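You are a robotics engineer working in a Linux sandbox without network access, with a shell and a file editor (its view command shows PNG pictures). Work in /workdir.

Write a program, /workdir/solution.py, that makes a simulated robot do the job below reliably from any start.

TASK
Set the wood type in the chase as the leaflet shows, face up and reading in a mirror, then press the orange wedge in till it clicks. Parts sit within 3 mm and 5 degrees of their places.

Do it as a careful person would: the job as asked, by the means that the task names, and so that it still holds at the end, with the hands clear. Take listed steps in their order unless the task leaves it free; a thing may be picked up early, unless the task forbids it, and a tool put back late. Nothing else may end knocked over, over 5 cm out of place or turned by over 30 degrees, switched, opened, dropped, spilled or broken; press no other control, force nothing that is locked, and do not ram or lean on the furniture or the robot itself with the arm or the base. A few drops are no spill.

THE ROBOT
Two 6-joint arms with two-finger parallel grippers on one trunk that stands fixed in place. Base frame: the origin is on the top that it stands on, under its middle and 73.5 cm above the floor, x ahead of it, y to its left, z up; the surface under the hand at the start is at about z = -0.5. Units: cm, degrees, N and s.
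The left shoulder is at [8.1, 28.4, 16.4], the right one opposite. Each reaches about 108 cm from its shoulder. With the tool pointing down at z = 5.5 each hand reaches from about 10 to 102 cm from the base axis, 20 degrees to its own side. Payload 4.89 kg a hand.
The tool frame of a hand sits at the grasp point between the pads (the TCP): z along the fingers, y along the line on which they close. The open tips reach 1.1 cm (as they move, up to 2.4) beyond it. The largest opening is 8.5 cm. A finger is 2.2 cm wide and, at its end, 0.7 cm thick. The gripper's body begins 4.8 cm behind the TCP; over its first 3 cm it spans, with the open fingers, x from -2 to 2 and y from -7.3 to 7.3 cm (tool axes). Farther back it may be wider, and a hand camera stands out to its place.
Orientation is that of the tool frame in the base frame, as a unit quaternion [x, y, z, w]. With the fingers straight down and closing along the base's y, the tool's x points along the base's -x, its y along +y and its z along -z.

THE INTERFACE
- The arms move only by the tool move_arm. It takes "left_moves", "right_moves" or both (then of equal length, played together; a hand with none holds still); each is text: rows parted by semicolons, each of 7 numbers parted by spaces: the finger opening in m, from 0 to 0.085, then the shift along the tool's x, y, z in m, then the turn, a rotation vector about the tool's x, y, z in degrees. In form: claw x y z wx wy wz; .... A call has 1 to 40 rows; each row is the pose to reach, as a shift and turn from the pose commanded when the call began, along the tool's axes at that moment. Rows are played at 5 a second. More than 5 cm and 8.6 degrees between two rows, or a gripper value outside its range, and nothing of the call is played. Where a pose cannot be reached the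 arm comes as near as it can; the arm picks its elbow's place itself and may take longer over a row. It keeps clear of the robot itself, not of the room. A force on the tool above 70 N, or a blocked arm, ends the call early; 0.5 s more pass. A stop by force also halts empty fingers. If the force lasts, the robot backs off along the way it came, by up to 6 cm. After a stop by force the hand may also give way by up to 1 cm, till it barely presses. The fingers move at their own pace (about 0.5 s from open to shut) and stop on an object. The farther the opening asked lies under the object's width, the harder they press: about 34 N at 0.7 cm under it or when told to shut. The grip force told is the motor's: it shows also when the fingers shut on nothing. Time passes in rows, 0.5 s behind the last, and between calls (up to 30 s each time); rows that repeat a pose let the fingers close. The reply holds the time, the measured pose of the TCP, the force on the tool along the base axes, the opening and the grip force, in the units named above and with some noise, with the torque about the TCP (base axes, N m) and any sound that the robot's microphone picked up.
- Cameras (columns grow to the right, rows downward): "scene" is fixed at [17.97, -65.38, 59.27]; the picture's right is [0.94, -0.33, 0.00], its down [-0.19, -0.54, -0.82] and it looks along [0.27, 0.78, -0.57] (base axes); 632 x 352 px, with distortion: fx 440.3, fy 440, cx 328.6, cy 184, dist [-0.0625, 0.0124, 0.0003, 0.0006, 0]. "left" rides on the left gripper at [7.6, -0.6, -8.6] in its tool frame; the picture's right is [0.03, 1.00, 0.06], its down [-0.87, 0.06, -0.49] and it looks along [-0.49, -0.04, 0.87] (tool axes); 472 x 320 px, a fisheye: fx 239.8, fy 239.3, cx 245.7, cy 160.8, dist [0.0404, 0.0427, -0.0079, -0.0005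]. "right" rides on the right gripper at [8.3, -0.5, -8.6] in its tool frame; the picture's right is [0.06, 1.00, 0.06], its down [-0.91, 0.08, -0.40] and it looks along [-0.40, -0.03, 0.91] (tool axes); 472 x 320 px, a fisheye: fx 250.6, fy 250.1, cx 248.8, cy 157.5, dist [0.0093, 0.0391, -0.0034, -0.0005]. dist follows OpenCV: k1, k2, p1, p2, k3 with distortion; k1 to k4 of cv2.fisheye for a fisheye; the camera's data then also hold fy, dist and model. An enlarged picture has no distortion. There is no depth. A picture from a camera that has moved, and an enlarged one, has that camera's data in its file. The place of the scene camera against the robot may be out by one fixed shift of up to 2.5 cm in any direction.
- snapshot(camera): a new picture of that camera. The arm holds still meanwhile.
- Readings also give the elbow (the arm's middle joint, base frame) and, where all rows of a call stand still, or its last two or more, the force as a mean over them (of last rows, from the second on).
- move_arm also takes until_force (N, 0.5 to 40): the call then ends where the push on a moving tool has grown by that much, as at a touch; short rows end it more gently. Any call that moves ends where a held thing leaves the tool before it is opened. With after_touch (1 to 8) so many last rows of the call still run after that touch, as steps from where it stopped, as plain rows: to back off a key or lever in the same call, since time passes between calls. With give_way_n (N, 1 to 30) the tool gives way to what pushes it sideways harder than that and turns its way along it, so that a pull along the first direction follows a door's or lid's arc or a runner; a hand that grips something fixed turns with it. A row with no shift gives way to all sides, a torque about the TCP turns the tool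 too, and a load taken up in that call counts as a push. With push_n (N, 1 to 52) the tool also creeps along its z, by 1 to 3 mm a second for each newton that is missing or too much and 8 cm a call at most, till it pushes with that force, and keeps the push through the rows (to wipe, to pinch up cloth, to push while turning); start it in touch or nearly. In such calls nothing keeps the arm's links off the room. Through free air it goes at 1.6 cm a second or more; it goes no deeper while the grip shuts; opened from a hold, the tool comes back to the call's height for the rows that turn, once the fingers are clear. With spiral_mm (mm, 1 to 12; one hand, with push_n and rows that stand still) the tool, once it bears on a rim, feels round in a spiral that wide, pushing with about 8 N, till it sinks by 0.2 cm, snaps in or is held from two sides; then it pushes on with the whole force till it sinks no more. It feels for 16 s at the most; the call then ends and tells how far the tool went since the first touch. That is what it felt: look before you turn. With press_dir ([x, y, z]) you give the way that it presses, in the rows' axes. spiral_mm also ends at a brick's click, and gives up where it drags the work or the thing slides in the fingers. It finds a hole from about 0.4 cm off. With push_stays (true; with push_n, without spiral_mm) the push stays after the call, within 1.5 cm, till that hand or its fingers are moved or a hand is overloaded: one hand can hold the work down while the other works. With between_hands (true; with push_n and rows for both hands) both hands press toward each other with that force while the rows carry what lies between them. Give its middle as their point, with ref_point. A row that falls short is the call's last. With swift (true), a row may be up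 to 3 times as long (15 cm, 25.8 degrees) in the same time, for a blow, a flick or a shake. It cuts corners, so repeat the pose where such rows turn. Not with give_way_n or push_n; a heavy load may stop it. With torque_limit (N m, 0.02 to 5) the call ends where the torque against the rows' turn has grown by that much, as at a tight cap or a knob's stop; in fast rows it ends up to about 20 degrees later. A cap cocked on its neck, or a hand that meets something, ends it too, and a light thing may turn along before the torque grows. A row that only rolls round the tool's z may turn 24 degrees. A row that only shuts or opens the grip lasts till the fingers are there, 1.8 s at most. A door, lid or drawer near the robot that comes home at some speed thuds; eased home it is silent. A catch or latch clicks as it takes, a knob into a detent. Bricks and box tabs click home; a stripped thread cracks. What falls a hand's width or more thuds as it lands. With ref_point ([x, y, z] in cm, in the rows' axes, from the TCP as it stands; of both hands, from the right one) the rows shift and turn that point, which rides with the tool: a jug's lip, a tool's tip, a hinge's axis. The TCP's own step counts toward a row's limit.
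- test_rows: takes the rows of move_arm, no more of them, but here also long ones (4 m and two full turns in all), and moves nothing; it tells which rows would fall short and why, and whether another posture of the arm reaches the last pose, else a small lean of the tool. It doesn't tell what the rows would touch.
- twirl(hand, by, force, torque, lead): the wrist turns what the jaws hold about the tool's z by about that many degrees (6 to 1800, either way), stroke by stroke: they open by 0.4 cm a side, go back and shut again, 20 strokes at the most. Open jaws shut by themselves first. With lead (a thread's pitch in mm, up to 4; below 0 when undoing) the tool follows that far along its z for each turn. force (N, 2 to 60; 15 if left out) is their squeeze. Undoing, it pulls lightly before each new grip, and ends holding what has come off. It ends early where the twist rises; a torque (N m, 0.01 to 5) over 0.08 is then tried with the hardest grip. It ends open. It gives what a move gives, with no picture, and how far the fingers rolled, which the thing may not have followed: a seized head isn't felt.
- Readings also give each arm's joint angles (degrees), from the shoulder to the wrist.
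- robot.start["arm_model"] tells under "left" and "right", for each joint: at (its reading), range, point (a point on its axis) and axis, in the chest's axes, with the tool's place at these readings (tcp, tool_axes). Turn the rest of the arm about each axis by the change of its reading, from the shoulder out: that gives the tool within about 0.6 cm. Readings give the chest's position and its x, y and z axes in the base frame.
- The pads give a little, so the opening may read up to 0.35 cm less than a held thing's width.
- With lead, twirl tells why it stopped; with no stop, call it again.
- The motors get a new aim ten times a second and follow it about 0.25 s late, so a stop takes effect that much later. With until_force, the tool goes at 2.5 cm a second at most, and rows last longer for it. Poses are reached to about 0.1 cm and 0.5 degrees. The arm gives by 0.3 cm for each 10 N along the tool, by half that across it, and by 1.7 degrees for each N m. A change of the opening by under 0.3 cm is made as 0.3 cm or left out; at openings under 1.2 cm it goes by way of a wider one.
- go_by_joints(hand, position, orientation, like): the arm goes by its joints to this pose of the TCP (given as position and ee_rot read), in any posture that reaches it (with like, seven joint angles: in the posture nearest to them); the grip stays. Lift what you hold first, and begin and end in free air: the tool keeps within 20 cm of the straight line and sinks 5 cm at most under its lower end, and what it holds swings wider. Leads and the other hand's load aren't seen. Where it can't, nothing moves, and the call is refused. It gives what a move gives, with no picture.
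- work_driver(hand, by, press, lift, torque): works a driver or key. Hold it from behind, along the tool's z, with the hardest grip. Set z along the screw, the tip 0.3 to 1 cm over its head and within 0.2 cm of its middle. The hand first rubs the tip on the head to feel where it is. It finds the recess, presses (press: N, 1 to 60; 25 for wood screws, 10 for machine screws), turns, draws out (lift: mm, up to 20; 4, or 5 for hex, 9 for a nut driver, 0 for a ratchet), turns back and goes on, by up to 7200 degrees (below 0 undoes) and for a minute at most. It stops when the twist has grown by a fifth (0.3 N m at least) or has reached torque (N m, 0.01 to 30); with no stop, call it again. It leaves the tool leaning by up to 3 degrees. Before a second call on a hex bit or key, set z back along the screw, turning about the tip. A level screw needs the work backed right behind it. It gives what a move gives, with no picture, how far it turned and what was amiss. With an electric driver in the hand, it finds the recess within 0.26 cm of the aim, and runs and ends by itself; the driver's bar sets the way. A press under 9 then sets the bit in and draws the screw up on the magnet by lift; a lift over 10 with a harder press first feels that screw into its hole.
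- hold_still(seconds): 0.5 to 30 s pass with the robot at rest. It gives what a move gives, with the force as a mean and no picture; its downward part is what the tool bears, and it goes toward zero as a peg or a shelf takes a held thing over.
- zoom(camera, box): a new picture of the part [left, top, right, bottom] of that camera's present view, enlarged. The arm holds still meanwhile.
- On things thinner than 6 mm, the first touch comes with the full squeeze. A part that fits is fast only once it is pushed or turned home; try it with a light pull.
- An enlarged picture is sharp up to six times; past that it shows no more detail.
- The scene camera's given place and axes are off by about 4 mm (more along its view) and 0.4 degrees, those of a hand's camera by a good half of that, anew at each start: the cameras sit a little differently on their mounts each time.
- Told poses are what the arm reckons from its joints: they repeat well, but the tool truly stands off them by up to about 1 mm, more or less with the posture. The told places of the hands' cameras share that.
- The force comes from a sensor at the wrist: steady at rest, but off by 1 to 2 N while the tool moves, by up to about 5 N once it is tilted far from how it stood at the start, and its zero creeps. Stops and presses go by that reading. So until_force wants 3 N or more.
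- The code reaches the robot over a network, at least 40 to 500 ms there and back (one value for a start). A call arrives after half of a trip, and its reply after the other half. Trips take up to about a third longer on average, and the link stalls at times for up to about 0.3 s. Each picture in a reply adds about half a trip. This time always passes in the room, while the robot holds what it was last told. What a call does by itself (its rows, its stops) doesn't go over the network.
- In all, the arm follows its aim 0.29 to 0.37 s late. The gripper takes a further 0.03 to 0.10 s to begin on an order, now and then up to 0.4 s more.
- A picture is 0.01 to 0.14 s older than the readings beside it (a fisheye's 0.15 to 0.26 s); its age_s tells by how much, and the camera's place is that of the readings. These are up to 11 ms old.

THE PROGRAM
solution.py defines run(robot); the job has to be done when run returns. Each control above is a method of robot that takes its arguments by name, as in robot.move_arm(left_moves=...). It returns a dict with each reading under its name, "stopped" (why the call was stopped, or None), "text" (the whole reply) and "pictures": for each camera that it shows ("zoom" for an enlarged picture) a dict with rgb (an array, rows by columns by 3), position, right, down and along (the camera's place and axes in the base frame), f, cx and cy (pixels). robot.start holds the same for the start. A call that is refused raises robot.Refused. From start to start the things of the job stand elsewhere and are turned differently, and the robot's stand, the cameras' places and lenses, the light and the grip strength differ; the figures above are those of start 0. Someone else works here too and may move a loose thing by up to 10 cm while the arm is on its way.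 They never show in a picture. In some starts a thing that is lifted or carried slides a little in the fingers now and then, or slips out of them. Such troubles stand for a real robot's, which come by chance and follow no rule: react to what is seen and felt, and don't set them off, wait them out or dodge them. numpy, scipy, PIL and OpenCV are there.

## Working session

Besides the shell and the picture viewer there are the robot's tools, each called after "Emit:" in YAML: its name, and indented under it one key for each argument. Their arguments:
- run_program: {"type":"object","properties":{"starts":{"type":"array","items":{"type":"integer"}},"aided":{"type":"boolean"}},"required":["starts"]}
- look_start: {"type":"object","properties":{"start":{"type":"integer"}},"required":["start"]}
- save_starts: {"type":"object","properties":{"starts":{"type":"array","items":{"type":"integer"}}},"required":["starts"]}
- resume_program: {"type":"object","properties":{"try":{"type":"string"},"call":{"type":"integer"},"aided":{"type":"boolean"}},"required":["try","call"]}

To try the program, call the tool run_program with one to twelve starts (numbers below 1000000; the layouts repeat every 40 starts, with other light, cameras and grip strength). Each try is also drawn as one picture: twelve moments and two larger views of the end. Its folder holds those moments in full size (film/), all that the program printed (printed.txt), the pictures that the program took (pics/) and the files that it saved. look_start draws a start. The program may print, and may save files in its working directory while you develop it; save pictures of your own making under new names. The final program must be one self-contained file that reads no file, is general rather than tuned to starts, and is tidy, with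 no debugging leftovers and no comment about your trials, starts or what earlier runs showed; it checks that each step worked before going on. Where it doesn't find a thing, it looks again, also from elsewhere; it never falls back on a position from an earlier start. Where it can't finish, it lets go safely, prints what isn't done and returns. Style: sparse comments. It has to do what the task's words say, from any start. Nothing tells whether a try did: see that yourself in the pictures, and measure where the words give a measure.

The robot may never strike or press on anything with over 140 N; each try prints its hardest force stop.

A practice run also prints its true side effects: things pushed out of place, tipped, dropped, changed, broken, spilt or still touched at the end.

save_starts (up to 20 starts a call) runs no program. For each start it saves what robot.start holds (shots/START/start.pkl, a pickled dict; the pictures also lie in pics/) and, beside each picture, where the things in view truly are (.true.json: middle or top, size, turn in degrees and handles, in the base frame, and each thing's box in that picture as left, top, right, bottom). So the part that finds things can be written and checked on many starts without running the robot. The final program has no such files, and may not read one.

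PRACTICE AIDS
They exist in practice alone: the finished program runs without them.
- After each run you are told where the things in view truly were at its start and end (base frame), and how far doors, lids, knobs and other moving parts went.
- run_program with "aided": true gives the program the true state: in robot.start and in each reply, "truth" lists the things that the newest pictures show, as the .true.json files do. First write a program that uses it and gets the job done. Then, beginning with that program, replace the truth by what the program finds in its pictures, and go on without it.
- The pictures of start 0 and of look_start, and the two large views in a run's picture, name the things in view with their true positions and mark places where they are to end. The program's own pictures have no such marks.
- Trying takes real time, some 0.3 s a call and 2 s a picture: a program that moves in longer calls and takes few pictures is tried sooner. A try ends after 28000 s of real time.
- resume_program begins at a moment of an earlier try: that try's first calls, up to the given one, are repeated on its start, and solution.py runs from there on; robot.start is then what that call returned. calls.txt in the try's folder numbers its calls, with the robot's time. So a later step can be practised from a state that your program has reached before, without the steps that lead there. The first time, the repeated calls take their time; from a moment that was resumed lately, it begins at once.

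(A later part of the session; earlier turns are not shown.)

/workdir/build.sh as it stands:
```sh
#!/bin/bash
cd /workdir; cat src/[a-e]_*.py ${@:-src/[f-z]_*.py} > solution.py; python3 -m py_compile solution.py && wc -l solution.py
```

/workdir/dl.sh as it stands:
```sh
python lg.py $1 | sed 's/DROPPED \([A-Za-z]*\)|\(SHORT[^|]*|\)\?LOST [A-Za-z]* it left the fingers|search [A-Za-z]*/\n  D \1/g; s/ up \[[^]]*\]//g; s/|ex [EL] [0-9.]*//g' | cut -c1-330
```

Emit:
run_program:
  starts: [38,3,12,34]

```text
start 38: the program ran to its end; ended at 2491 s after 1237 calls; force stops 2, the hardest at 71 N; side effects: none; picture: runs/029_start38/film.png
truly, at the start (base frame, cm): letter t type block middle [50.7, 52.0, 0.3], turned -100.0 degrees; letter h type block middle [48.7, 62.2, 0.3], turned -137.0 degrees; letter a type block middle [17.1, 36.2, 0.3], turned 9.0 degrees; letter n type block middle [44.2, 44.3, 0.3], turned 28.0 degrees; letter k type block middle [41.4, 13.5, 0.3], turned 88.0 degrees; heart type block middle [35.6, 71.9, 0.3], turned -2.0 degrees; letter y type block middle [34.7, 58.0, 0.3], turned -38.0 degrees; letter o type block middle [22.4, 41.5, 0.3], turned 160.0 degrees; letter u type block middle [47.2, 34.1, 0.3], turned -158.0 degrees; lock wedge middle [41.8, 29.6, -0.1], turned -12.0 degrees; yellow ribbon spool middle [43.0, 5.3, 2.7], turned 74.0 degrees; blue ribbon spool middle [41.3, -0.4, 2.5], turned -106.0 degrees; red ribbon spool middle [39.6, -6.5, 2.8], turned 74.0 degrees; spool rest middle [41.2, -0.8, 0.0], turned -106.0 degrees; dispenser cheek middle [29.6, 2.5, 2.8], turned -34.0 degrees; letter l type block middle [36.3, 11.2, 0.1], turned -103.0 degrees
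truly, at the end (base frame, cm): letter t type block middle [33.6, 32.0, 1.1], turned -103.0 degrees; letter h type block middle [34.1, 34.2, 1.1], turned 77.0 degrees; letter a type block middle [34.6, 36.5, 1.1], turned -103.0 degrees; letter n type block middle [35.2, 38.8, 1.1], turned 77.0 degrees; letter k type block middle [35.7, 41.1, 1.1], turned -103.0 degrees; heart type block middle [36.3, 43.6, 1.1], turned -103.0 degrees; letter y type block middle [36.8, 46.0, 1.1], turned -103.0 degrees; letter o type block middle [37.3, 48.3, 1.1], turned -103.0 degrees; letter u type block middle [37.9, 50.6, 1.1], turned -103.0 degrees; lock wedge middle [38.3, 52.6, 1.1], turned -104.0 degrees
The line is set and the wedge has clicked in.

start 3: the program ran to its end; ended at 1332 s after 765 calls; force stops 0; side effects: none; picture: runs/029_start3/film.png
truly, at the start (base frame, cm): letter t type block middle [21.1, -16.9, 0.6], turned 141.0 degrees; letter h type block middle [35.9, 11.4, 0.6], turned 135.0 degrees; letter a type block middle [29.4, -4.4, 0.6], turned 16.0 degrees; letter n type block middle [10.3, -10.6, 0.6], turned -163.0 degrees; letter k type block middle [10.5, 19.5, 0.6], turned -121.0 degrees; letter y type block middle [29.7, 8.5, 0.6], turned -78.0 degrees; letter o type block middle [26.4, -12.3, 0.6], turned -158.0 degrees; letter u type block middle [29.9, 31.2, 0.6], turned -86.0 degrees; lock wedge middle [15.1, -2.1, 0.3], turned 94.0 degrees; type leaflet middle [52.3, 5.3, 12.2], turned -81.0 degrees; letter e type block middle [25.5, 36.2, 0.7], turned -69.0 degrees; letter l type block middle [36.1, -23.4, 0.4], turned -63.0 degrees
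truly, at the end (base frame, cm): letter t type block middle [21.9, -4.8, 1.4], turned -80.0 degrees; letter h type block middle [21.6, -2.7, 1.4], turned 100.0 degrees; letter a type block middle [21.2, -0.5, 1.4], turned -80.0 degrees; letter n type block middle [20.8, 1.7, 1.4], turned -80.0 degrees; letter k type block middle [20.4, 3.9, 1.4], turned -80.0 degrees; heart type block middle [20.0, 6.3, 1.4], turned -80.0 degrees; letter y type block middle [19.5, 8.6, 1.4], turned -80.0 degrees; letter o type block middle [19.2, 10.8, 1.4], turned -80.0 degrees; letter u type block middle [18.8, 13.0, 1.4], turned -80.0 degrees; lock wedge middle [18.5, 14.9, 1.4], turned -80.0 degrees
The line is set and the wedge has clicked in.

start 12: the program ran to its end; ended at 2631 s after 1310 calls; force stops 0; side effects: none; picture: runs/029_start12/film.png
truly, at the start (base frame, cm): letter t type block middle [44.6, 23.7, 0.5], turned 75.0 degrees; letter h type block middle [45.8, 63.1, 0.5], turned -44.0 degrees; letter a type block middle [21.6, 64.3, 0.5], turned -26.0 degrees; letter n type block middle [45.5, 57.8, 0.5], turned -103.0 degrees; letter k type block middle [31.7, 79.4, 0.5], turned 52.0 degrees; heart type block middle [50.1, 71.8, 0.5], turned -163.0 degrees; letter y type block middle [35.4, 40.4, 0.5], turned 12.0 degrees; letter o type block middle [15.2, 48.7, 0.5], turned -103.0 degrees; letter u type block middle [52.5, 62.0, 0.5], turned -1.0 degrees; lock wedge middle [25.3, 39.8, 0.2], turned -42.0 degrees; blue ribbon spool middle [39.7, 5.1, 3.1], turned 88.0 degrees; yellow ribbon spool middle [39.9, 10.6, 3.0], turned 88.0 degrees; red ribbon spool middle [39.5, -0.7, 3.1], turned 88.0 degrees; spool rest middle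 [39.7, 4.7, 0.3], turned -92.0 degrees; dispenser cheek middle [27.4, 17.6, 3.1], turned -13.0 degrees; dispenser leaflet middle [52.4, -14.9, 11.8], turned -108.0 degrees
truly, at the end (base frame, cm): letter t type block middle [36.7, 48.6, 1.3], turned -104.0 degrees; letter h type block middle [37.2, 50.7, 1.3], turned 76.0 degrees; letter a type block middle [48.4, 50.4, 0.9], turned 137.0 degrees; letter n type block middle [38.1, 54.3, 1.3], turned -104.0 degrees; letter k type block middle [24.5, 72.3, 0.5], turned 140.0 degrees; heart type block middle [50.1, 71.8, 0.5], turned -163.0 degrees; letter y type block middle [35.4, 40.4, 0.5], turned 12.0 degrees; letter o type block middle [15.2, 48.7, 0.5], turned -103.0 degrees; letter u type block middle [52.5, 62.0, 0.5], turned -1.0 degrees; lock wedge middle [25.3, 39.8, 0.2], turned -42.0 degrees
Not done: the K block could not be set: it was not where it had been. Not set: K, heart, Y, O, U, wedge.

start 34: the program ran to its end; ended at 1597 s after 907 calls; force stops 0; side effects: none; picture: runs/029_start34/film.png
truly, at the start (base frame, cm): letter t type block middle [39.0, -7.7, 0.7], turned 71.0 degrees; letter h type block middle [18.2, 9.9, 0.7], turned -59.0 degrees; letter a type block middle [20.2, -12.8, 0.7], turned 166.0 degrees; letter n type block middle [19.6, 36.3, 0.7], turned 171.0 degrees; letter k type block middle [47.7, 4.0, 0.7], turned -5.0 degrees; heart type block middle [39.5, 24.2, 0.7], turned -103.0 degrees; letter y type block middle [30.6, -16.6, 0.7], turned 149.0 degrees; letter o type block middle [17.3, -5.0, 0.7], turned -100.0 degrees; letter u type block middle [36.1, -3.6, 0.7], turned 43.0 degrees; lock wedge middle [12.4, 0.2, 0.4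], turned 15.0 degrees; type leaflet middle [60.5, 6.1, 13.4], turned -88.0 degrees; dispenser leaflet middle [60.8, -59.8, 13.4], turned -88.0 degrees; letter e type block middle [37.6, 30.5, 0.8], turned -66.0 degrees; blue ribbon spool middle [42.0, -36.0, 3.2], turned -116.0 degrees; yellow ribbon spool middle [44.4, -31.0, 3.4], turned -116.0 degrees; red ribbon spool middle [39.5, -41.3, 2.9], turned -116.0 degrees
truly, at the end (base frame, cm): letter t type block middle [28.5, -4.4, 1.4], turned -89.0 degrees; letter h type block middle [28.5, -2.4, 1.4], turned -89.0 degrees; letter a type block middle [28.5, -0.4, 1.4], turned -89.0 degrees; letter n type block middle [28.4, 1.8, 1.4], turned -89.0 degrees; letter k type block middle [28.4, 3.8, 1.4], turned -89.0 degrees; heart type block middle [28.3, 6.1, 1.4], turned -89.0 degrees; letter y type block middle [28.3, 8.3, 1.4], turned -89.0 degrees; letter o type block middle [28.2, 10.4, 1.4], turned 91.0 degrees; letter u type block middle [28.2, 12.4, 1.4], turned -89.0 degrees; lock wedge middle [28.1, 14.2, 1.4], turned -89.0 degrees
The line is set and the wedge has clicked in.
```

```bash
cd /workdir && ./build.sh; sh dl.sh 029 | cut -c1-260; grep -h "leant\|Traceback" runs/029*/log.txt | cut -c1-200
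```

```text
1773 solution.py
029_start3 right 6 0.98|ex wedge 0.98|
  D T|ex T 0.87|T:rR28|
  D H|ex H 0.87|DROPPED A|A down [[-0.64, 0.0, 1.06]|LOST A it left the fingers|search A|ex A 0.92|
  D N|
  D K|K:rR15|heart:rR15|DROPPED heart|heart put [0.05, -0.02, 0.81, 0.0, 0.13, -0.02] [-0.6, |hold heart 0.3/1.0 SLID [-0.04, 0.07, -0.8, -0.79, -0.1, -0.11]|TROUBLE heart there was no room to set it down|heart:rR15|DROPPED Y|Y down [[-0.71, -0.04, 1.08]|LOST 
  D U|ex U 0.91|U:rR1|U:rR45|DROPPED wedge|FINAL [] -0.09..0.02 press 12.6
029_start12 left 6 1.0|ex wedge 0.96|
  D T|ex T 0.92|T:lR22|
  D H|ex H 0.11|ex H 0.81|H:lR44|TROUBLE A it was not gripped|LOST A moved|search A|A:lR15|
  D A|A:lR28|A! stopped in row 4 (left hand): the held thing left the tool; the commanded pose is now the|LOST A it left the fingers|search A|ex A 0.76|A:lR46|A:lR45|hold A 0.73/0.83|A! stopped in row 10 (left hand): the held thing left the tool; the commanded
  D N|ex N 0.15|ex N 0.86|hold N 0.72/0.66|hold N 0.74/0.74|hold N 0.7/0.75|hold N 0.67/0.74|
  D K|K down [[-0.66, 0.01, 2.25]|K down [[-0.74, -0.07, 2.19]|K! None {'the left tool went since the first touch': [-0.3, 0.02, 0.0]} []|K spiral[-0.69, -0.31, 2.21]|K! stopped in row 7 (left hand): the held thing left the tool; the commanded pose is now the|
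029_start34 left 6 1.0|ex wedge 0.93|
  D T|ex T 0.85|T:lR21|
  D H|ex H 0.91|
  D A|N:lR28|
  D N|N:lR40|
  D K|SHORT right [36.16, -73.81, 53.67] [35.47, -73.51, 54.18]|circle 2/3|ex K 0.86|DROPPED heart|heart down [[-0.73, 0.07, 0.97]|LOST heart it left the fingers|search heart|ex heart 0.85|
  D Y|
  D O|
  D U|wedge! None {'heard': 'thud'} []|
  D wedge|ex wedge 0.39|ex wedge 0.36|ex wedge 0.36|ex wedge 0.38|ex wedge 0.45|ex wedge 0.4|ex wedge 0.69|FINAL [] -0.09..-0.01 press 44.6
029_start38 left 6 1.0|ex wedge 0.97|T! stopped in row 2 (left hand): the force on the tool passed its limit at 71 N (the reading|DROPPED T|T down [[-0.64, 0.02, 0.91]|hold T 0.41/0.82 SLID [-0.11, 0.02, -0.87, -1.12, -0.88, 1.1]|TROUBLE T it slid in the finge
  D H|H:lR0|A:lR50!|
  D A|A:lR28|A down [[-0.67, 0.04, 0.93]|DROPPED N|N down [[-0.73, -0.0, 1.23]|LOST N it left the fingers|search N|ex N 0.45|ex N 0.07|ex N 0.31|ex N 0.25|ex N 0.41|ex N 0.44|ex N 0.84|
  D K|ex K 0.35|ex K 0.4|ex K 0.2|ex K 0.27|ex K 0.37|ex K 0.18|ex K 0.37|ex K 0.33|ex K 0.16|ex K 0.0|ex K 0.11|ex K 0.1|ex K 0.9|DROPPED heart|DROPPED Y|O:lR28|
  D O|O:lR28|
  D U|ex U 0.49|U! stopped in row 12 (left hand): the force on the tool passed its limit at 70 N (the readin|SHORT left [49.42, 37.31, 8.92] [52.24, 36.75, 8.6]|circle 3/4|ex U 0.3|ex U 0.21|ex U 0.87|
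  D wedge|ex wedge 0.95|wedge! stopped in row 7 (left hand): the held thing left the tool; the commanded pose is now the|SHORT left [44.67, 44.96, 6.56] [44.55, 45.05, 6.58]|LOST wedge it left the fingers|search wedge|ex wedge 0.96|FINAL [] -0.09..-0.0 press 4
Traceback (most recent call last):
```

```bash
cd /workdir && ls && ls runs | tail -20 && wc -l src/* && cat build.sh dl.sh
```

```text
__pycache__
base.py
build.sh
cal.py
cals
dev.py
dl.sh
ed.py
exam
gath.py
keep
lg.py
maps.py
mont.py
off.py
old_geom.py
pics
runs
shots
solution.py
src
src_v1
src_v2
src_v3
src_v4
st.py
st2.py
start0
stock
t1.py
t10.py
t11.py
t12.py
t13.py
t14.py
t15.py
t16.py
t2.py
t20.py
t21.py
t22.py
t23.py
t24.py
t25.py
t26.py
t27.py
t28.py
t29.py
t3.py
t30.py
t31.py
t32.py
t33.py
t34.py
t35.py
t4.py
t40.py
t41.py
t42.py
t43.py
t44.py
t45.py
t46.py
t47.py
t48.py
t49.py
t5.py
t50.py
t51.py
t52.py
t6.py
t7.py
t8.py
t9.py
t9f.py
tr.py
tri.py
v
vh.py
x1.py
x2.py
x3.py
x4.py
026_start32
026_start33
026_start34
026_start35
026_start36
026_start37
026_start38
026_start39
027_start26
027_start28
027_start35
027_start37
028_start25
028_start29
028_start3
028_start38
029_start12
029_start3
029_start34
029_start38
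  121 src/a_geom.py
  153 src/b_parts.py
  415 src/c_see.py
   83 src/d_room.py
  189 src/e_arm.py
  233 src/f_plan.py
  579 src/g_job.py
 1773 total
#!/bin/bash
cd /workdir; cat src/[a-e]_*.py ${@:-src/[f-z]_*.py} > solution.py; python3 -m py_compile solution.py && wc -l solution.py
python lg.py $1 | sed 's/DROPPED \([A-Za-z]*\)|\(SHORT[^|]*|\)\?LOST [A-Za-z]* it left the fingers|search [A-Za-z]*/\n  D \1/g; s/ up \[[^]]*\]//g; s/|ex [EL] [0-9.]*//g' | cut -c1-330
```

```bash
cd /workdir && cat src/g_job.py
```

```text
# ---------------------------------------------------------------- the job

SURVEY_HEIGHT = 37.0
WHOLE_VIEWS = [(0, 90, 17), (0, -90, 17)]
END_VIEWS = [(9, 180, 7), (9, 0, 7), (-9, 180, 7), (-9, 0, 7)]
MOST_PUSH = 60.0
IN_SLOT = [0.15, 0.08, 0.05, 0.5, 0.5, 1.5]


def log(*items):  #DEV
    print(*[np.round(i, 2).tolist() if isinstance(i, (np.ndarray, float, np.floating)) else 'F' + i.split()[3] if isinstance(i, str) and 'as much as was asked' in i else i for i in items], file=open('log.txt', 'a'), flush=True)  #DEV


def dump(job, tag, views=(), **more):  #DEV
    import pickle  #DEV
    job.dumps = getattr(job, 'dumps', 0) + 1  #DEV
    pack = lambda v: {**{k: x for k, x in v.__dict__.items() if k != 'hues'}, 'rgb': cv2.imencode('.png', np.round(v.rgb).astype(np.uint8))[1]}  #DEV
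    state = dict(more, views=[pack(v) for v in views], chase=job.chase and job.chase.__dict__, daring=job.daring, setter=job.setter and job.setter.side, parts={n: p.__dict__ for n, p in job.parts.items()},  #DEV
                 room=job.room and {k: v for k, v in job.room.__dict__.items() if k not in ('field', 'cells')}, arms=[{**{k: v for k, v in a.__dict__.items() if k not in ('robot', 'reply')}, 'lens': pack(a.lens)} for a in job.arms])  #DEV
    pickle.dump(state, open(f'{job.dumps:02d}_{tag}.pkl', 'wb'))  #DEV


class Job(Planner):
    def __init__(self, robot):
        super().__init__(robot)
        self.reader = None
        self.wide_views, self.tiles, self.cleared = [], [], []
        self.last_places = {}

    # ------------------------------------------------------------ moving

    def travel(self, arm, goal, opening, park=None, part=None, grip=None, floor=-np.inf):
        """Brings a hand to a pose, after sending the other arm to the given park."""
        other, narrow = self.other(arm), min(opening, arm.opening)
        if park is not None and norm(origin(other.aim) - origin(park)) > 1.0:
            if self.clearance(other, park[None], other.opening, arm.aim) < 0 or self.route(other, park, other.opening) is None:
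                self.travel(arm, self.parks(arm)[0], narrow, None, part, grip)
            self.travel(other, park, other.opening)
        rows = self.route(arm, goal, narrow, part, grip, floor)
        if rows is None:
            dump(self, 'route', side=arm.side, goal=goal, opening=narrow, part=part and part.name, grip=grip and grip.__dict__, floor=floor); log('NOROUTE', arm.side, origin(arm.aim), origin(goal))  #DEV
            raise Blocked(f'no clear way for the {arm.side} arm')
        if arm.play(rows, narrow, rest=2 * (narrow == opening)) or norm(origin(arm.pose) - origin(goal)) > 0.7:
            log('SHORT', arm.side, origin(arm.pose), origin(goal))  #DEV
            arm.aim = arm.pose
            raise Blocked(f'the {arm.side} arm did not get through')
        if narrow < opening:
            arm.grip(opening)

    def back_off(self):
        """Raises whichever hand is down among the parts."""
        for arm in self.arms:
            rise = self.chase.table + 9.0 - arm.aim[2, 3]
            if rise > 0:
                arm.line(shift(z=rise) @ arm.aim, 1.5)

    def park_for(self, arm, poses):
        """The other arm's first park that leaves room for the most of these poses, and which those are."""
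        options = [(park, self.clearance(arm, poses, 8.5, park) > 0.5) for park in self.parks(self.other(arm))]
        return max(options, key=lambda option: option[1].sum())

    # ------------------------------------------------------------ finding things

    def find_chase(self, arm, wide):
        score, pose = spot_chase(wide)
        if score < 0.45:
            return
        view = arm.zoom_at(origin(pose), 14.5)
        if view.shows(carry(pose, rectangle(SLOT_LENGTH / 2, SLOT_WIDTH / 2, 0.0))).all():
            chase, support = fit_chase(find_ends(pose, view), [view], (0.8, 0.5, 0.3, 0.15), [1, 0.5, 0.15, 3, 0.05])
            log('chase', arm.side, score, support, origin(chase.pose), chase.scale)  #DEV
            if support > 0.9 and 0.8 < chase.scale < 1.2:
                self.adopt_chase(chase, [view])

    def adopt_chase(self, chase, views):
        """Takes over a fitted chase, turned so that its line starts at the arrow."""
        evidence = sum(arrow_evidence(chase, view) for view in views) + 10 * chase.pose[0, 1]
        self.chase = Chase(chase.pose @ turn('z', 180 * (evidence < 0)), chase.scale)
        self.reader = Reader(self.chase)
        log('arrow', evidence)  #DEV

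    def read(self, view):
        """Notes the loose parts in a picture and returns them."""
        seen = {}
        for part in sorted(self.reader.letters(view), key=lambda part: -part.score):
            near = [other for other in self.parts.values() if norm(origin(other.pose) - origin(part.pose)) < 1.8]
            in_chase = box_distance(origin(part.pose), *self.chase.boxes()[0]) < 0.5
            if in_chase or part.name in seen or any(o.name != part.name and o.rank() > part.rank() for o in near):
                continue
            seen[part.name] = part
            old = self.parts.get(part.name)
            if old is None or (not old.seated and part.score > (old.score if old in near else min(old.score, 0.8))):
                self.parts = {name: other for name, other in self.parts.items() if other not in near}
                self.parts[part.name] = part
                self.cleared.append(part.box())
        return seen

    def map_room(self):
        self.room = Room(self.wide_views, self.chase, self.cleared, [arm.base for arm in self.arms])

    def stations(self):
        """Places to look from: the arm, x, y and the hand's tilt."""
        yield from ((0, 38, 30, 0), (0, 38, 30, 25))
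        if self.chase is not None and self.chase.pose[1, 3] > 30:
            yield from ((0, 42, self.chase.pose[1, 3] + 12, tilt) for tilt in (10, 30))
        yield from ((1, 36, -20, 0), (1, 38, -2, 25))
        for station in ((1, 42, -12, 12), (0, 42, 15, 12), (0, 44, 38, 12), (0, 32, 20, 0)):
            if self.chase is None:
                yield station

    def survey(self):
        """Looks over the table from high up, above everything that stands on it. Yields enlarged pictures."""
        for arm in self.arms if self.room is None else []:
            arm.line(shift(z=max(0.0, SURVEY_HEIGHT - arm.aim[2, 3])) @ arm.aim, opening=8.5)
        for index, x, y, tilt in self.stations():
            arm = self.arms[index]
            goal = shift(x, y, SURVEY_HEIGHT) @ turn('y', tilt) @ DOWN
            with contextlib.suppress(Trouble):
                self.travel(arm, goal, 8.5, self.other(arm).park(PARKS[1 - index]), floor=SURVEY_HEIGHT)
            wide = arm.snapshot()
            self.wide_views.append(wide)
            side = 0.62 * wide.size[1]
            yield from (arm.zoom([left, 0, left + side, side]) for left in np.linspace(0, wide.size[0] - side, 3))
            if self.chase is None:
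                self.find_chase(arm, wide)

    def take_stock(self):
        self.parts, self.cleared = {}, []
        for view in self.tiles:
            self.read(view)
        self.map_room()
        log('seen', {n: (round(p.score, 2), *np.round(p.pose[:2, 3], 1).tolist()) for n, p in self.parts.items()})  #DEV

    def viewpoints(self, arm, point, distance, radius, count):
        """A park for the other arm, and clear poses from which the camera sees a point slantwise from all round."""
        lean, toward, spin = lattice([0, 22, 44], np.arange(0, 360, 45), np.arange(0, 360, 30)).reshape(-1, 3)[84:].T
        sight = turn('y', np.degrees(np.arctan(radius / distance)) - 51)[:3, 2]
        poses = (frame(point) @ turn('z', toward) @ turn('y', lean) @ turn('z', spin - toward) @ DOWN
                 @ frame(-origin(arm.bracket) - distance * sight))
        park, clear = self.park_for(arm, poses)
        rays = origin(poses @ arm.bracket) - point
        balls = np.pad(point + np.linspace(0.1, 1, 12)[:, None] * rays[:, None], [(0, 0), (0, 0), (0, 1)], constant_values=1.5)
        for others in (*arm.links(poses)[0][:2], self.other(arm).body(park[None]), POLE):
            clear &= gaps(balls, others) > 0
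        clear &= (self.room.distance(balls[:, 3:, :3]).min(1) > 0) & (poses[:, 2, 3] > self.chase.table + 5.5)
        cost = 0.5 * lean + np.abs(np.degrees(np.arccos(unit(rays)[:, 2])) - 36)
        apart, chosen = np.where(clear, 330.0 / count, 0.0), []
        while len(chosen) < count and apart.max() > 35:
            chosen.append(np.argmax(np.where(apart > 35, apart - cost, -np.inf)))
            apart = np.minimum(apart, np.abs(wrap(bearing(rays) - bearing(rays[chosen[-1]]))))
        return arm, park, sorted(poses[chosen], key=lambda pose: arm.posture(pose)[5])

    def circle(self, point, distance, radius, count):
        """Pictures of a place from several sides, taken by the setting hand unless the other does better."""
        arm, park, poses = max((self.viewpoints(arm, point, distance, radius, count)
                                for arm in (self.setter, self.other(self.setter))), key=lambda plan: min(3, len(plan[2])))
        views = []
        for pose in poses:
            with contextlib.suppress(Trouble):
                self.travel(arm, pose, 8.5, park)
                views.append(arm.zoom_at(point, radius))
        log(' circle', arm.side, point, distance, len(poses), len(views))  #DEV
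        return views

    def hull(self, name, views, point, reach, cell, height=6.0):
        def is_free(points):
            outside = np.array([box_distance(points, *box) > 0.1 for box in self.obstacles(None)])
            free = (outside[:3].all(0) | self.chase.in_slot(points)) & outside[3:].all(0)
            for foot in (POLE[0, :3], self.arms[0].base, self.arms[1].base):
                free &= norm((points - foot)[:, :2]) > 6.5
            return free & (points[:, 0] > -1) & (self.room.distance(points + (8.0 * UP if name == 'wedge' else 0.0)) > 0.0)

        low = np.array([point[0] - reach, point[1] - reach, self.chase.table + cell / 2])
        return Hull(views, self.chase, low, low + [2 * reach, 2 * reach, height], cell, is_free)

    def lumps(self, name, views, *extent):
        """Where the pictures show something that may be the part, the likeliest first."""
        def promise(spot):
            crowded = any(norm(origin(part.pose) - spot) < 3.0 for part in self.parts.values())
            remote = max(0.0, norm(spot - origin(self.chase.pose)) - 30)
            return min(0.8, redness(views, spot)) - 0.35 * crowded - 0.03 * remote

        def unexplained(spot):
            beyond = [spot[None] + 6.0 * unit(spot - view.eye) for view in views]
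            return not all(hidden(view.eye, point, self.obstacles(None)[3:]) for view, point in zip(views, beyond))

        return sorted(self.hull(name, views, *extent).lumps(), key=promise if name == 'wedge' else unexplained, reverse=True)

    def examine(self, name, spot):
        """Looks closely at a lump from all sides, notes it if it is the part or a spare, and tells if it is the part."""
        views, screens = self.circle(spot, 21.0, 5.0, 4), self.obstacles(None)
        if len(views) < 2:
            return False
        hull, best, found = self.hull(name, views, spot, 4.0, 0.2), 0.0, None
        for guess in [name] + [spare for spare in SPARES if spare not in self.parts and name != 'wedge']:
            part = Part(guess, self.chase.scale)
            match, part.pose, part.score = find_pose(views, part, hull, self.reader, screens)
            log(' examine', guess, spot, part.score, *([match, origin(part.pose), redness(views, origin(part.pose), screens).item(), 'up', part.pose[2, :3]] if part.score and redness(views, origin(part.pose), screens) else []))  #DEV
            if guess == name: dump(self, 'examine', views, name=name, spot=spot, pose=part.pose)  #DEV
            if part.score > 0.55 and match > best:
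                best, found = match + 0.15 * (guess == name), part
            if found is None or best > 1.7:
                break
        if found and (name == 'heart' or (name == 'wedge') == (redness(views, origin(found.pose), screens) > REDDER_THAN_WOOD)):
            self.parts[found.name] = found
            self.cleared.append(found.box())
        return name in self.parts

    def search(self, name):
        """Looks for a part where it was last seen, then from high up, then all round the chase."""
        log('search', name, self.last_places.get(name))  #DEV
        places = [carry(self.chase.pose, [x, y, 0.0]) for y in (-14, 14) for x in (-28, 28, -10, 10)]
        places += [carry(self.chase.pose, [x, y, 0.0]) for x, y in ((38, 0), (-38, 0), (0, 0), (15, -28), (-15, -28))]
        if name in self.last_places:
            last = np.array([*self.last_places[name][:2], self.chase.table + 1.0])
            places = [last, None] + sorted(places, key=lambda place: norm(place - last))
        checked = []
        for place in places:
            views = list(self.survey()) if place is None else self.circle(place, 32.0, 13.0, 3)
            dump(self, 'search', views, name=name, spot=place)  #DEV
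            for view in views:
                self.read(view)
            if name in self.parts and self.parts[name].score < 0.78:
                self.examine(name, origin(self.parts.pop(name).pose))
            if name not in self.parts and place is not None:
                spots = [spot for spot in self.lumps(name, views, place, 13.0, 0.4)
                         if sum(norm(spot - old) < 2.0 for old in checked) < 2][:3]
                checked += spots
                any(self.examine(name, spot) for spot in spots)
            if name in self.parts:
                return self.map_room()
        raise Trouble(f'the {name} block was not found')

    def find_wedge(self):
        self.parts = {name: part for name, part in self.parts.items()
                      if name in LINE or redness(self.tiles, origin(part.pose)) < REDDER_THAN_WOOD}
        spots = self.lumps('wedge', self.tiles, origin(self.chase.pose), 42.0, 0.5, 2.0)
        log('wedge lumps', np.array(spots[:3]))  #DEV
        if not any(self.examine('wedge', spot) for spot in spots[:3]):
            self.search('wedge')
        self.map_room()

    def chase_views(self, arm, spots):
        """Close pictures of the chase from those of the spots (along it, hand's turn, height) that are in reach."""
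        poses = np.array([self.chase.pose @ shift(x, 0, z) @ turn('z', spin) @ DOWN for x, spin, z in spots])
        park, clear = self.park_for(arm, poses)
        for k in sorted(np.flatnonzero(clear), key=lambda k: arm.posture(poses[k])[5]):
            with contextlib.suppress(Trouble):
                self.travel(arm, poses[k], 8.5, park)
                yield arm.zoom_at(carry(self.chase.pose, [spots[k][0], 0, 0]), 5.0 if spots[k][2] < 10 else 13.0)

    def poise(self, arm, spot):
        """Brings the shut fingers over a level spot, and returns the pose in which they touch it."""
< truncated lines 256-280 >
...e('the chase is out of reach')
        chase, _ = fit_chase(self.chase, views, (0.8, 0.5, 0.3), [0.5, 0.5, 0.15, 1, 0.03], mounts)
        chase.pose[2, 3] = self.feel_floor(arm, chase) + SLOT_DEPTH * chase.scale
        for chosen in (views + others, views):
            chase, support = fit_chase(chase, chosen, (0.6, 0.3, 0.15, 0.1), [0.3, 0.3, 0.003, 1, 0.02], mounts)
        if support < 0.75:
            raise Trouble('the chase could not be measured')
        for holder in self.arms + self.tiles + self.wide_views:
            holder.mount(mounts.get(holder.side, np.eye(4)))
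        self.adopt_chase(chase, views)
        log('calibrated', arm.side, len(views), support, origin(chase.pose), bearing(chase.pose[:3, 0]), '%.4f' % chase.scale, 'table', chase.table, step_of(arm.correction), len(others), step_of(self.other(arm).correction))  #DEV
        self.take_stock()
        dump(self, 'stock', self.tiles + self.wide_views)  #DEV

    def confirm(self, view, part, guesses, priors):
        """Fits a part anew in a close picture, and tells whether that shows it there beyond doubt."""
        pose, support = fit_part([view], part, guesses, priors, self.obstacles(part)[3:], 3)
        colour = sample(likeness(view, self.chase, origin(pose)), view.project(carry(pose, CUBE * part.half / 2)))
        letter = self.reader.match(view, part, pose) if part.name in GLYPHS and pose[2, 2] > 0.9 else None
        log(' confirm', part.name, support, letter, colour.mean().item(), step_of(inv(guesses[len(guesses) // 2]) @ pose))  #DEV
        if part.name == 'wedge': log('  flipped', fit_part([view], part, (pose @ turn('x', 180))[None], priors, self.obstacles(part)[3:])[1])  #DEV
        there = colour.mean() > 0.2 and (support > 0.7 if letter is None else letter > 0.6 and support > 0.55)
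        if not there: dump(self, 'confirm', [view], part=part.name, guesses=guesses, priors=priors)  #DEV
        if there:
            part.pose = pose
        return there

    def inspect(self, arm, part):
        """Measures a part from just above it, and tells whether it lies about as was thought."""
        expected = part.pose
        view = arm.zoom_at(origin(expected), 5.0)
        x, y, spin = lattice(around(0.9, 0.1), around(0.9, 0.1), around(6, 3)).reshape(-1, 3).T
        upright = np.abs(expected[2, :3])
        guesses = frame(origin(expected)) @ shift(x, y) @ turn('z', spin) @ frame(rotation=expected[:3, :3])
        there = self.confirm(view, part, guesses, [*(0.2 - 0.17 * upright), *(0.3 + 4 * upright)])
        del self.parts[part.name]
        self.read(view)
        if there:
            self.parts[part.name] = part
        elif part.name not in self.parts or alike(expected, self.parts[part.name].pose, 0.5, 6):
            raise Lost('it was not where it had been')
        return there

    def shows_seated(self, view, part):
        seat = self.chase.seat(part)
        return self.confirm(view, part, seat @ shift(around(0.8, 0.05)), IN_SLOT) and alike(seat, part.pose, 0.4, 4.0)

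    def unseated(self, names):
        """Those of the parts that no picture of the chase shows in their seats."""
        spots = WHOLE_VIEWS
        for _ in range(2):
            for view in self.chase_views(self.setter, spots):
                names = [name for name in names if not self.shows_seated(view, self.parts[name])]
                if not names:
                    return []
            seats = [inv(self.chase.pose) @ self.chase.seat(self.parts[name]) for name in names]
            spots = [(seat[0, 3], spin, 7) for seat in seats for spin in (0, 90, 180, -90)]
        return names

    # ------------------------------------------------------------ handling

    def holds(self, arm, grip):
        return -0.5 < arm.reading('width') - grip.width < 0.25

    def check_hold(self, arm, grip):
        if not self.holds(arm, grip):
            raise Lost('it left the fingers')

    def pick(self, arm, part, grip):
        tool = part.pose @ grip.tool
        arm.line(tool @ shift(z=-2.6), until_force=8.0, rest=0)
        arm.line(tool, 0.5, until_force=6.0, rest=1)
        arrived = alike(tool, arm.pose, 0.5, 3.0)
        if arrived:
            arm.grip(grip.width - 1.0)
        log(' pick', step_of(inv(tool) @ arm.pose)[:3], 'w', arm.reading('width'), grip.width, arm.reading('gripper_force'), arm.reading('ft_force'))  #DEV
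        if not (arrived and self.holds(arm, grip)):
            arm.grip(max(grip.open, float(arm.reading('width')) + 0.6))
            arm.line(tool @ shift(z=-APPROACH))
            raise Trouble('it was not gripped')
        grip.tool = grip.tool @ frame(origin(inv(tool) @ arm.pose) * [1, 0, 1])

    def measure_hold(self, arm, part, grip):
        """Finds in a picture how the part sits in the fingers now."""
        self.check_hold(arm, grip)
        pose = arm.pose @ inv(grip.tool)
        view = arm.zoom_at(origin(pose), 3.8)
        across = np.abs(np.round(grip.tool[:3, 1]))
        sideways = unit(np.cross(arm.pose[:3, 1], origin(pose) - view.eye))
        slips = lattice(around(1.2, 0.08), around(30, 3)).reshape(-1, 2)
        guesses = frame(slips[:, :1] * sideways) @ pose @ nudge(slips[:, 1:] * np.r_[0, 0, 0, across])
        seen, support = fit_part([view], part, pose[None], [*(0.1 - 0.04 * across), *(0.5 + across)])
        slid, rival = fit_part([view], part, guesses, [*(0.3 - 0.24 * across), *(0.5 + 2.5 * across)], tries=8)
        log(' hold', support, step_of(inv(pose) @ seen), 'rival', rival, step_of(inv(pose) @ slid), 'SLID' * bool(rival > max(0.6, support + 0.18)))  #DEV
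        if support < 0.8 or rival > support + 0.06: dump(self, 'hold', [view], part=part.name, pose=pose, seen=seen, slid=slid, side=arm.side, grip=grip.__dict__)  #DEV
        if max(support, rival) > 0.6:
            grip.tool = inv(slid if rival > support + 0.18 else seen) @ arm.pose

    def let_go(self, arm):
        arm.grip(float(arm.reading('width')) + 0.9)
        arm.line(shift(z=LIFT + 1.0) @ arm.aim, 1.5)

    def unload(self, arm):
        """Lowers whatever is still in the fingers till it rests, and lets go of it."""
        if arm.is_loaded():
            arm.line(shift(z=self.chase.table - arm.aim[2, 3]) @ arm.aim, 0.4, until_force=4.0)
            self.let_go(arm)

    def put_down(self, arm, part, grip, place):
        """Sets the held part down, as near to level as the hand has room for."""
        self.travel(arm, shift(z=LIFT) @ place @ grip.planned, arm.opening, None, part, grip)
        self.measure_hold(arm, part, grip)
        lean = step_of(grip.planned @ inv(grip.tool)) * [0, 0, 0, 1, 1, 1]
        poses = place @ nudge(np.linspace(0, 1, 9)[:, None] * lean)
        tools = shift(z=part.half_height(poses) - part.half_height(place)) @ poses @ grip.tool
        tool = tools[np.argmax(np.minimum(self.clearance(arm, tools, grip.open, self.other(arm).aim, part), 0.2))]
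        arm.line(shift(z=1.0) @ tool, 0.5, until_force=6.0, rest=0)
        arm.line(shift(z=-0.6) @ tool, 0.2, until_force=3.0)
        log(' put', step_of(inv(place) @ arm.pose @ inv(grip.tool)), arm.reading('ft_force'))  #DEV
        if arm.pose[2, 3] > tool[2, 3] + 0.3:
            arm.line(shift(z=-0.6) @ tool, 0.2, until_force=4.0)
        self.check_hold(arm, grip)
        if arm.pose[2, 3] > tool[2, 3] + 0.8:
            self.failed.append((arm.side, tool))
            raise Trouble('there was no room to set it down')
        part.pose = place
        self.cleared.append(part.box())
        self.let_go(arm)

    def insert(self, arm, part, grip):
        """Lowers the held part into the slot, a little short of the line, and slides it up to the line."""
        depth, seat = SLOT_DEPTH * part.scale, self.chase.seat(part)
        hemmed_in = any(other.seated and (inv(seat) @ other.pose)[0, 3] < 0 for other in self.parts.values())
        gap = 0.0 if part.name == 'wedge' else 0.12 if hemmed_in else 0.7

        def tool_at(height):
            return seat @ shift(-gap, 0, height) @ grip.tool

        def offset():
            return origin(inv(seat) @ arm.pose @ inv(grip.tool))

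        self.travel(arm, tool_at(LIFT - 0.8), arm.opening, None, part, grip)
        for feeling in (False, True):
            arm.line(tool_at(depth + 1.4), 0.5, until_force=6.0)
            self.measure_hold(arm, part, grip)
            if not alike(inv(grip.planned), inv(grip.tool), 0.6, 8.0):
                raise Trouble('it slid in the fingers')
            arm.line(tool_at(depth + 0.3), 0.5, until_force=6.0)
            hover = offset()  #DEV
            arm.line(tool_at(0.15), 0.15, until_force=4.0)
            log(' down', hover, offset(), arm.reading('ft_force'), 'RIM' * bool(offset()[2] > depth - 0.4))  #DEV
            self.check_hold(arm, grip)
            if feeling and offset()[2] > depth - 0.4:
                arm.play(arm.aim, push_n=6.0, spiral_mm=3.0)
                log(' spiral', offset(), arm.reading('ft_force'))  #DEV
                arm.aim = arm.pose
                arm.line(shift(z=0.15 - offset()[2]) @ arm.aim, 0.15, until_force=4.0)
            if offset()[2] < depth - 0.4:
                break
        else:
            raise Trouble('it did not go into the chase')
        if gap:
            arm.line(frame(seat[:3, 0] * (0.6 - offset()[0])) @ arm.aim, 0.12, until_force=4.0)
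        slide = offset()  #DEV
        arm.line(shift(z=-0.7) @ arm.aim, 0.1, until_force=3.0)
        log(' slide', slide, 'floor', offset())  #DEV
        self.check_hold(arm, grip)
        part.pose = seat
        self.let_go(arm)

    def give_back(self, arm, part, grip):
        """After a move that failed, puts the part back where it was taken, or else straight down."""
        arm.grip(arm.opening)
        try:
            self.check_hold(arm, grip)
            self.back_off()
            self.put_down(arm, part, grip, part.pose)
        except Trouble as trouble:
            self.unload(arm)
            raise Lost(trouble) from trouble

    def advance(self, part, arm, park, grip, place):
        """One move of a part on its way to its seat."""
        log(part.name, arm.side, 'seat' if place is None else origin(place), 'at', origin(part.pose), 'tilt', np.degrees(np.arccos(min(1, -(part.pose @ grip.tool)[2, 2]))), 'dare', self.daring, 't', arm.reply['time_s'])  #DEV
        self.last_places[part.name] = origin(part.pose)
        tool = part.pose @ grip.tool
        try:
            self.travel(arm, tool @ shift(z=-APPROACH), grip.open, park)
            if not self.inspect(arm, part):
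                return
            self.pick(arm, part, grip)
        except Trouble:
            self.failed.append((arm.side, tool))
            raise
        try:
            if arm.line(shift(z=LIFT) @ arm.aim, 1.2, rest=0) and self.holds(arm, grip):
                arm.line(tool @ shift(z=-APPROACH), 1.2, until_force=6.0)
            self.check_hold(arm, grip)
            if place is None:
                self.insert(arm, part, grip)
            else:
                self.put_down(arm, part, grip, place)
        except Trouble as trouble:
            if isinstance(trouble, Blocked):
                self.failed.append((arm.side, tool))
            self.give_back(arm, part, grip)
            raise
        finally:
            self.last_places[part.name] = origin(arm.pose)
        if place is None:
            part.seated = self.shows_seated(arm.zoom_at(origin(part.pose), 4.6), part) or not self.unseated([part.name])

    def set_part(self, name):
        reason, self.failed = 'it took too many moves', []
        for _ in range(24):
            if name not in self.parts:
                self.search(name)
            part = self.parts[name]
            if part.seated:
                return
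            plan = self.plan(part)
            try:
                self.advance(part, *plan)
            except Trouble as trouble:
                log('LOST' if isinstance(trouble, Lost) else 'TROUBLE', name, trouble)  #DEV
                reason = trouble
                self.back_off()
                if isinstance(trouble, Lost):
                    self.parts.pop(name, None)
        raise Trouble(f'the {name} block could not be set: {reason}')

    def set_line(self):
        astray = LINE
        for _ in range(3):
            for name in astray:
                self.set_part(name)
            astray = self.unseated(LINE)
            log('line check', astray)  #DEV
            if not astray:
                return
            for name in astray:
                self.parts[name].seated = False
        raise Trouble('the line does not stay in place')

    def press_wedge(self):
        """Presses on the wedge with the shut fingers, harder and harder till it clicks."""
        arm, wedge = self.setter, self.parts['wedge']
        for _ in range(3):
            tool = self.poise(arm, self.chase.seat(wedge) @ shift(wedge.half[0] - 1.3, 0, wedge.half[2]))
            arm.grip(0.0)
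            arm.line(shift(z=-0.6) @ tool, 0.2, until_force=3.0)
            for _ in range(14):
                arm.line(shift(z=-0.2) @ arm.aim)
                log(' press', origin(inv(tool) @ arm.pose), arm.reading('ft_force'), arm.clicked)  #DEV
                if arm.clicked or arm.reading('ft_force')[2] > MOST_PUSH or arm.pose[2, 3] < tool[2, 3] - 0.6:
                    break
            arm.line(shift(z=4.0) @ tool, 1.5)
            if arm.clicked:
                return
        raise Trouble('the wedge did not click')

    def work(self):
        self.tiles = list(self.survey())
        if self.chase is None:
            raise Trouble('the chase was not found')
        self.take_stock()
        self.choose_setter()
        self.calibrate()
        for name in LINE:
            if name not in self.parts:
                self.search(name)
        self.find_wedge()
        self.set_line()
        self.setter.clicked = False
        self.set_part('wedge')
        self.press_wedge()
        astray = self.unseated(LINE + ['wedge'])
        log('FINAL', astray, [np.round(origin(inv(self.chase.seat(p)) @ p.pose)[0], 2).item() for p in map(self.parts.get, LINE + ['wedge'])])  #DEV
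        if astray:
            raise Trouble('out of place after locking: ' + ', '.join(astray))

    def withdraw(self):
        if self.setter is not None:
            with contextlib.suppress(Trouble):
                for arm in self.arms:
                    self.unload(arm)
                self.back_off()
                self.travel(self.setter, self.parks(self.setter)[0], 8.5)


def run(robot):
    job = Job(robot)
    try:
        job.work()
        print('The line is set and the wedge has clicked in.')
    except Exception as trouble:
        import traceback; log(traceback.format_exc())  #DEV
        waiting = [name for name in LINE + ['wedge'] if name not in job.parts or not job.parts[name].seated]
        print(f'Not done: {trouble}. Not set: {", ".join(waiting) or "nothing"}.')
    job.withdraw()
```

```bash
cd /workdir && sed -n 254,282p src/g_job.py; ls runs/029_start12 | head -80; sh dl.sh 029 | awk '/start12/,/start3 /' | head -60
```

```text
    def poise(self, arm, spot):
        """Brings the shut fingers over a level spot, and returns the pose in which they touch it."""
        pokes = spot @ turn('z', np.array([0, 180])) @ shift(z=tip_depth(0)) @ DOWN
        park, clear = self.park_for(arm, shift(z=3.0) @ pokes)
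        poke = pokes[np.argmin(np.abs(arm.posture(pokes) - arm.posture(arm.aim))[:, 5] + 360 * ~clear)]
        self.travel(arm, shift(z=3.0) @ poke, 0.0, park)
        return poke

    def feel_floor(self, arm, chase):
        """The height of the slot's floor, by a light touch of the shut fingers."""
        poke = self.poise(arm, chase.pose)
        arm.line(shift(z=0.3) @ poke)
        touched = arm.line(shift(z=-2.2) @ poke, 0.15, until_force=3.0)
        floor = arm.pose[2, 3] - tip_depth(0)
        log('touch', floor, arm.reading('ft_force'), 'vision', chase.pose[2, 3] - SLOT_DEPTH * chase.scale)  #DEV
        arm.line(shift(z=5.0) @ poke, rest=0)
        if not touched:
            raise Trouble('the floor of the chase was not felt')
        return floor

    def calibrate(self):
        """Measures the chase from several sides and by touch, and along with it how the cameras sit."""
        arm, mounts = self.setter, {}
        others = list(self.chase_views(self.other(arm), END_VIEWS))
        views = list(self.chase_views(arm, WHOLE_VIEWS + END_VIEWS))
        if len(views) < 2:
            raise Trouble('the chase is out of reach')
        chase, _ = fit_chase(self.chase, views, (0.8, 0.5, 0.3), [0.5, 0.5, 0.15, 1, 0.03], mounts)
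        chase.pose[2, 3] = self.feel_floor(arm, chase) + SLOT_DEPTH * chase.scale
01_stock.pkl
02_examine.pkl
03_search.pkl
04_examine.pkl
05_search.pkl
06_examine.pkl
07_examine.pkl
08_hold.pkl
09_confirm.pkl
10_search.pkl
11_search.pkl
12_search.pkl
13_examine.pkl
14_hold.pkl
15_search.pkl
16_examine.pkl
17_search.pkl
18_examine.pkl
19_examine.pkl
20_hold.pkl
21_hold.pkl
22_hold.pkl
23_hold.pkl
24_hold.pkl
25_search.pkl
26_search.pkl
27_examine.pkl
28_hold.pkl
29_search.pkl
30_examine.pkl
31_hold.pkl
32_hold.pkl
33_confirm.pkl
34_search.pkl
35_examine.pkl
36_hold.pkl
37_confirm.pkl
38_search.pkl
39_examine.pkl
40_confirm.pkl
calls.txt
film
film.png
log.txt
pics
printed.txt
solution.py
029_start12 left 6 1.0|ex wedge 0.96|
  D T|ex T 0.92|T:lR22|
  D H|ex H 0.11|ex H 0.81|H:lR44|TROUBLE A it was not gripped|LOST A moved|search A|A:lR15|
  D A|A:lR28|A! stopped in row 4 (left hand): the held thing left the tool; the commanded pose is now the|LOST A it left the fingers|search A|ex A 0.76|A:lR46|A:lR45|hold A 0.73/0.83|A! stopped in row 10 (left hand): the held thing left the tool; the commanded pose is now th|SHORT left [40.27, 52.78, 7.49] [37.94, 53.65, 7.52]|L
  D N|ex N 0.15|ex N 0.86|hold N 0.72/0.66|hold N 0.74/0.74|hold N 0.7/0.75|hold N 0.67/0.74|
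  D K|K down [[-0.66, 0.01, 2.25]|K down [[-0.74, -0.07, 2.19]|K! None {'the left tool went since the first touch': [-0.3, 0.02, 0.0]} []|K spiral[-0.69, -0.31, 2.21]|K! stopped in row 7 (left hand): the held thing left the tool; the commanded pose is now the|K put [0.04, 0.04, -0.6, 0.14, 0.01, -0.08] [0.2, -|LOST K it left the
029_start34 left 6 1.0|ex wedge 0.93|
  D T|ex T 0.85|T:lR21|
  D H|ex H 0.91|
  D A|N:lR28|
  D N|N:lR40|
  D K|SHORT right [36.16, -73.81, 53.67] [35.47, -73.51, 54.18]|circle 2/3|ex K 0.86|DROPPED heart|heart down [[-0.73, 0.07, 0.97]|LOST heart it left the fingers|search heart|ex heart 0.85|
  D Y|
  D O|
  D U|wedge! None {'heard': 'thud'} []|
  D wedge|ex wedge 0.39|ex wedge 0.36|ex wedge 0.36|ex wedge 0.38|ex wedge 0.45|ex wedge 0.4|ex wedge 0.69|FINAL [] -0.09..-0.01 press 44.6
029_start38 left 6 1.0|ex wedge 0.97|T! stopped in row 2 (left hand): the force on the tool passed its limit at 71 N (the reading|DROPPED T|T down [[-0.64, 0.02, 0.91]|hold T 0.41/0.82 SLID [-0.11, 0.02, -0.87, -1.12, -0.88, 1.1]|TROUBLE T it slid in the fingers|
  D H|H:lR0|A:lR50!|
  D A|A:lR28|A down [[-0.67, 0.04, 0.93]|DROPPED N|N down [[-0.73, -0.0, 1.23]|LOST N it left the fingers|search N|ex N 0.45|ex N 0.07|ex N 0.31|ex N 0.25|ex N 0.41|ex N 0.44|ex N 0.84|
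  D K|ex K 0.35|ex K 0.4|ex K 0.2|ex K 0.27|ex K 0.37|ex K 0.18|ex K 0.37|ex K 0.33|ex K 0.16|ex K 0.0|ex K 0.11|ex K 0.1|ex K 0.9|DROPPED heart|DROPPED Y|O:lR28|
  D O|O:lR28|
  D U|ex U 0.49|U! stopped in row 12 (left hand): the force on the tool passed its limit at 70 N (the readin|SHORT left [49.42, 37.31, 8.92] [52.24, 36.75, 8.6]|circle 3/4|ex U 0.3|ex U 0.21|ex U 0.87|
  D wedge|ex wedge 0.95|wedge! stopped in row 7 (left hand): the held thing left the tool; the commanded pose is now the|SHORT left [44.67, 44.96, 6.56] [44.55, 45.05, 6.58]|LOST wedge it left the fingers|search wedge|ex wedge 0.96|FINAL [] -0.09..-0.0 press 48.9
```

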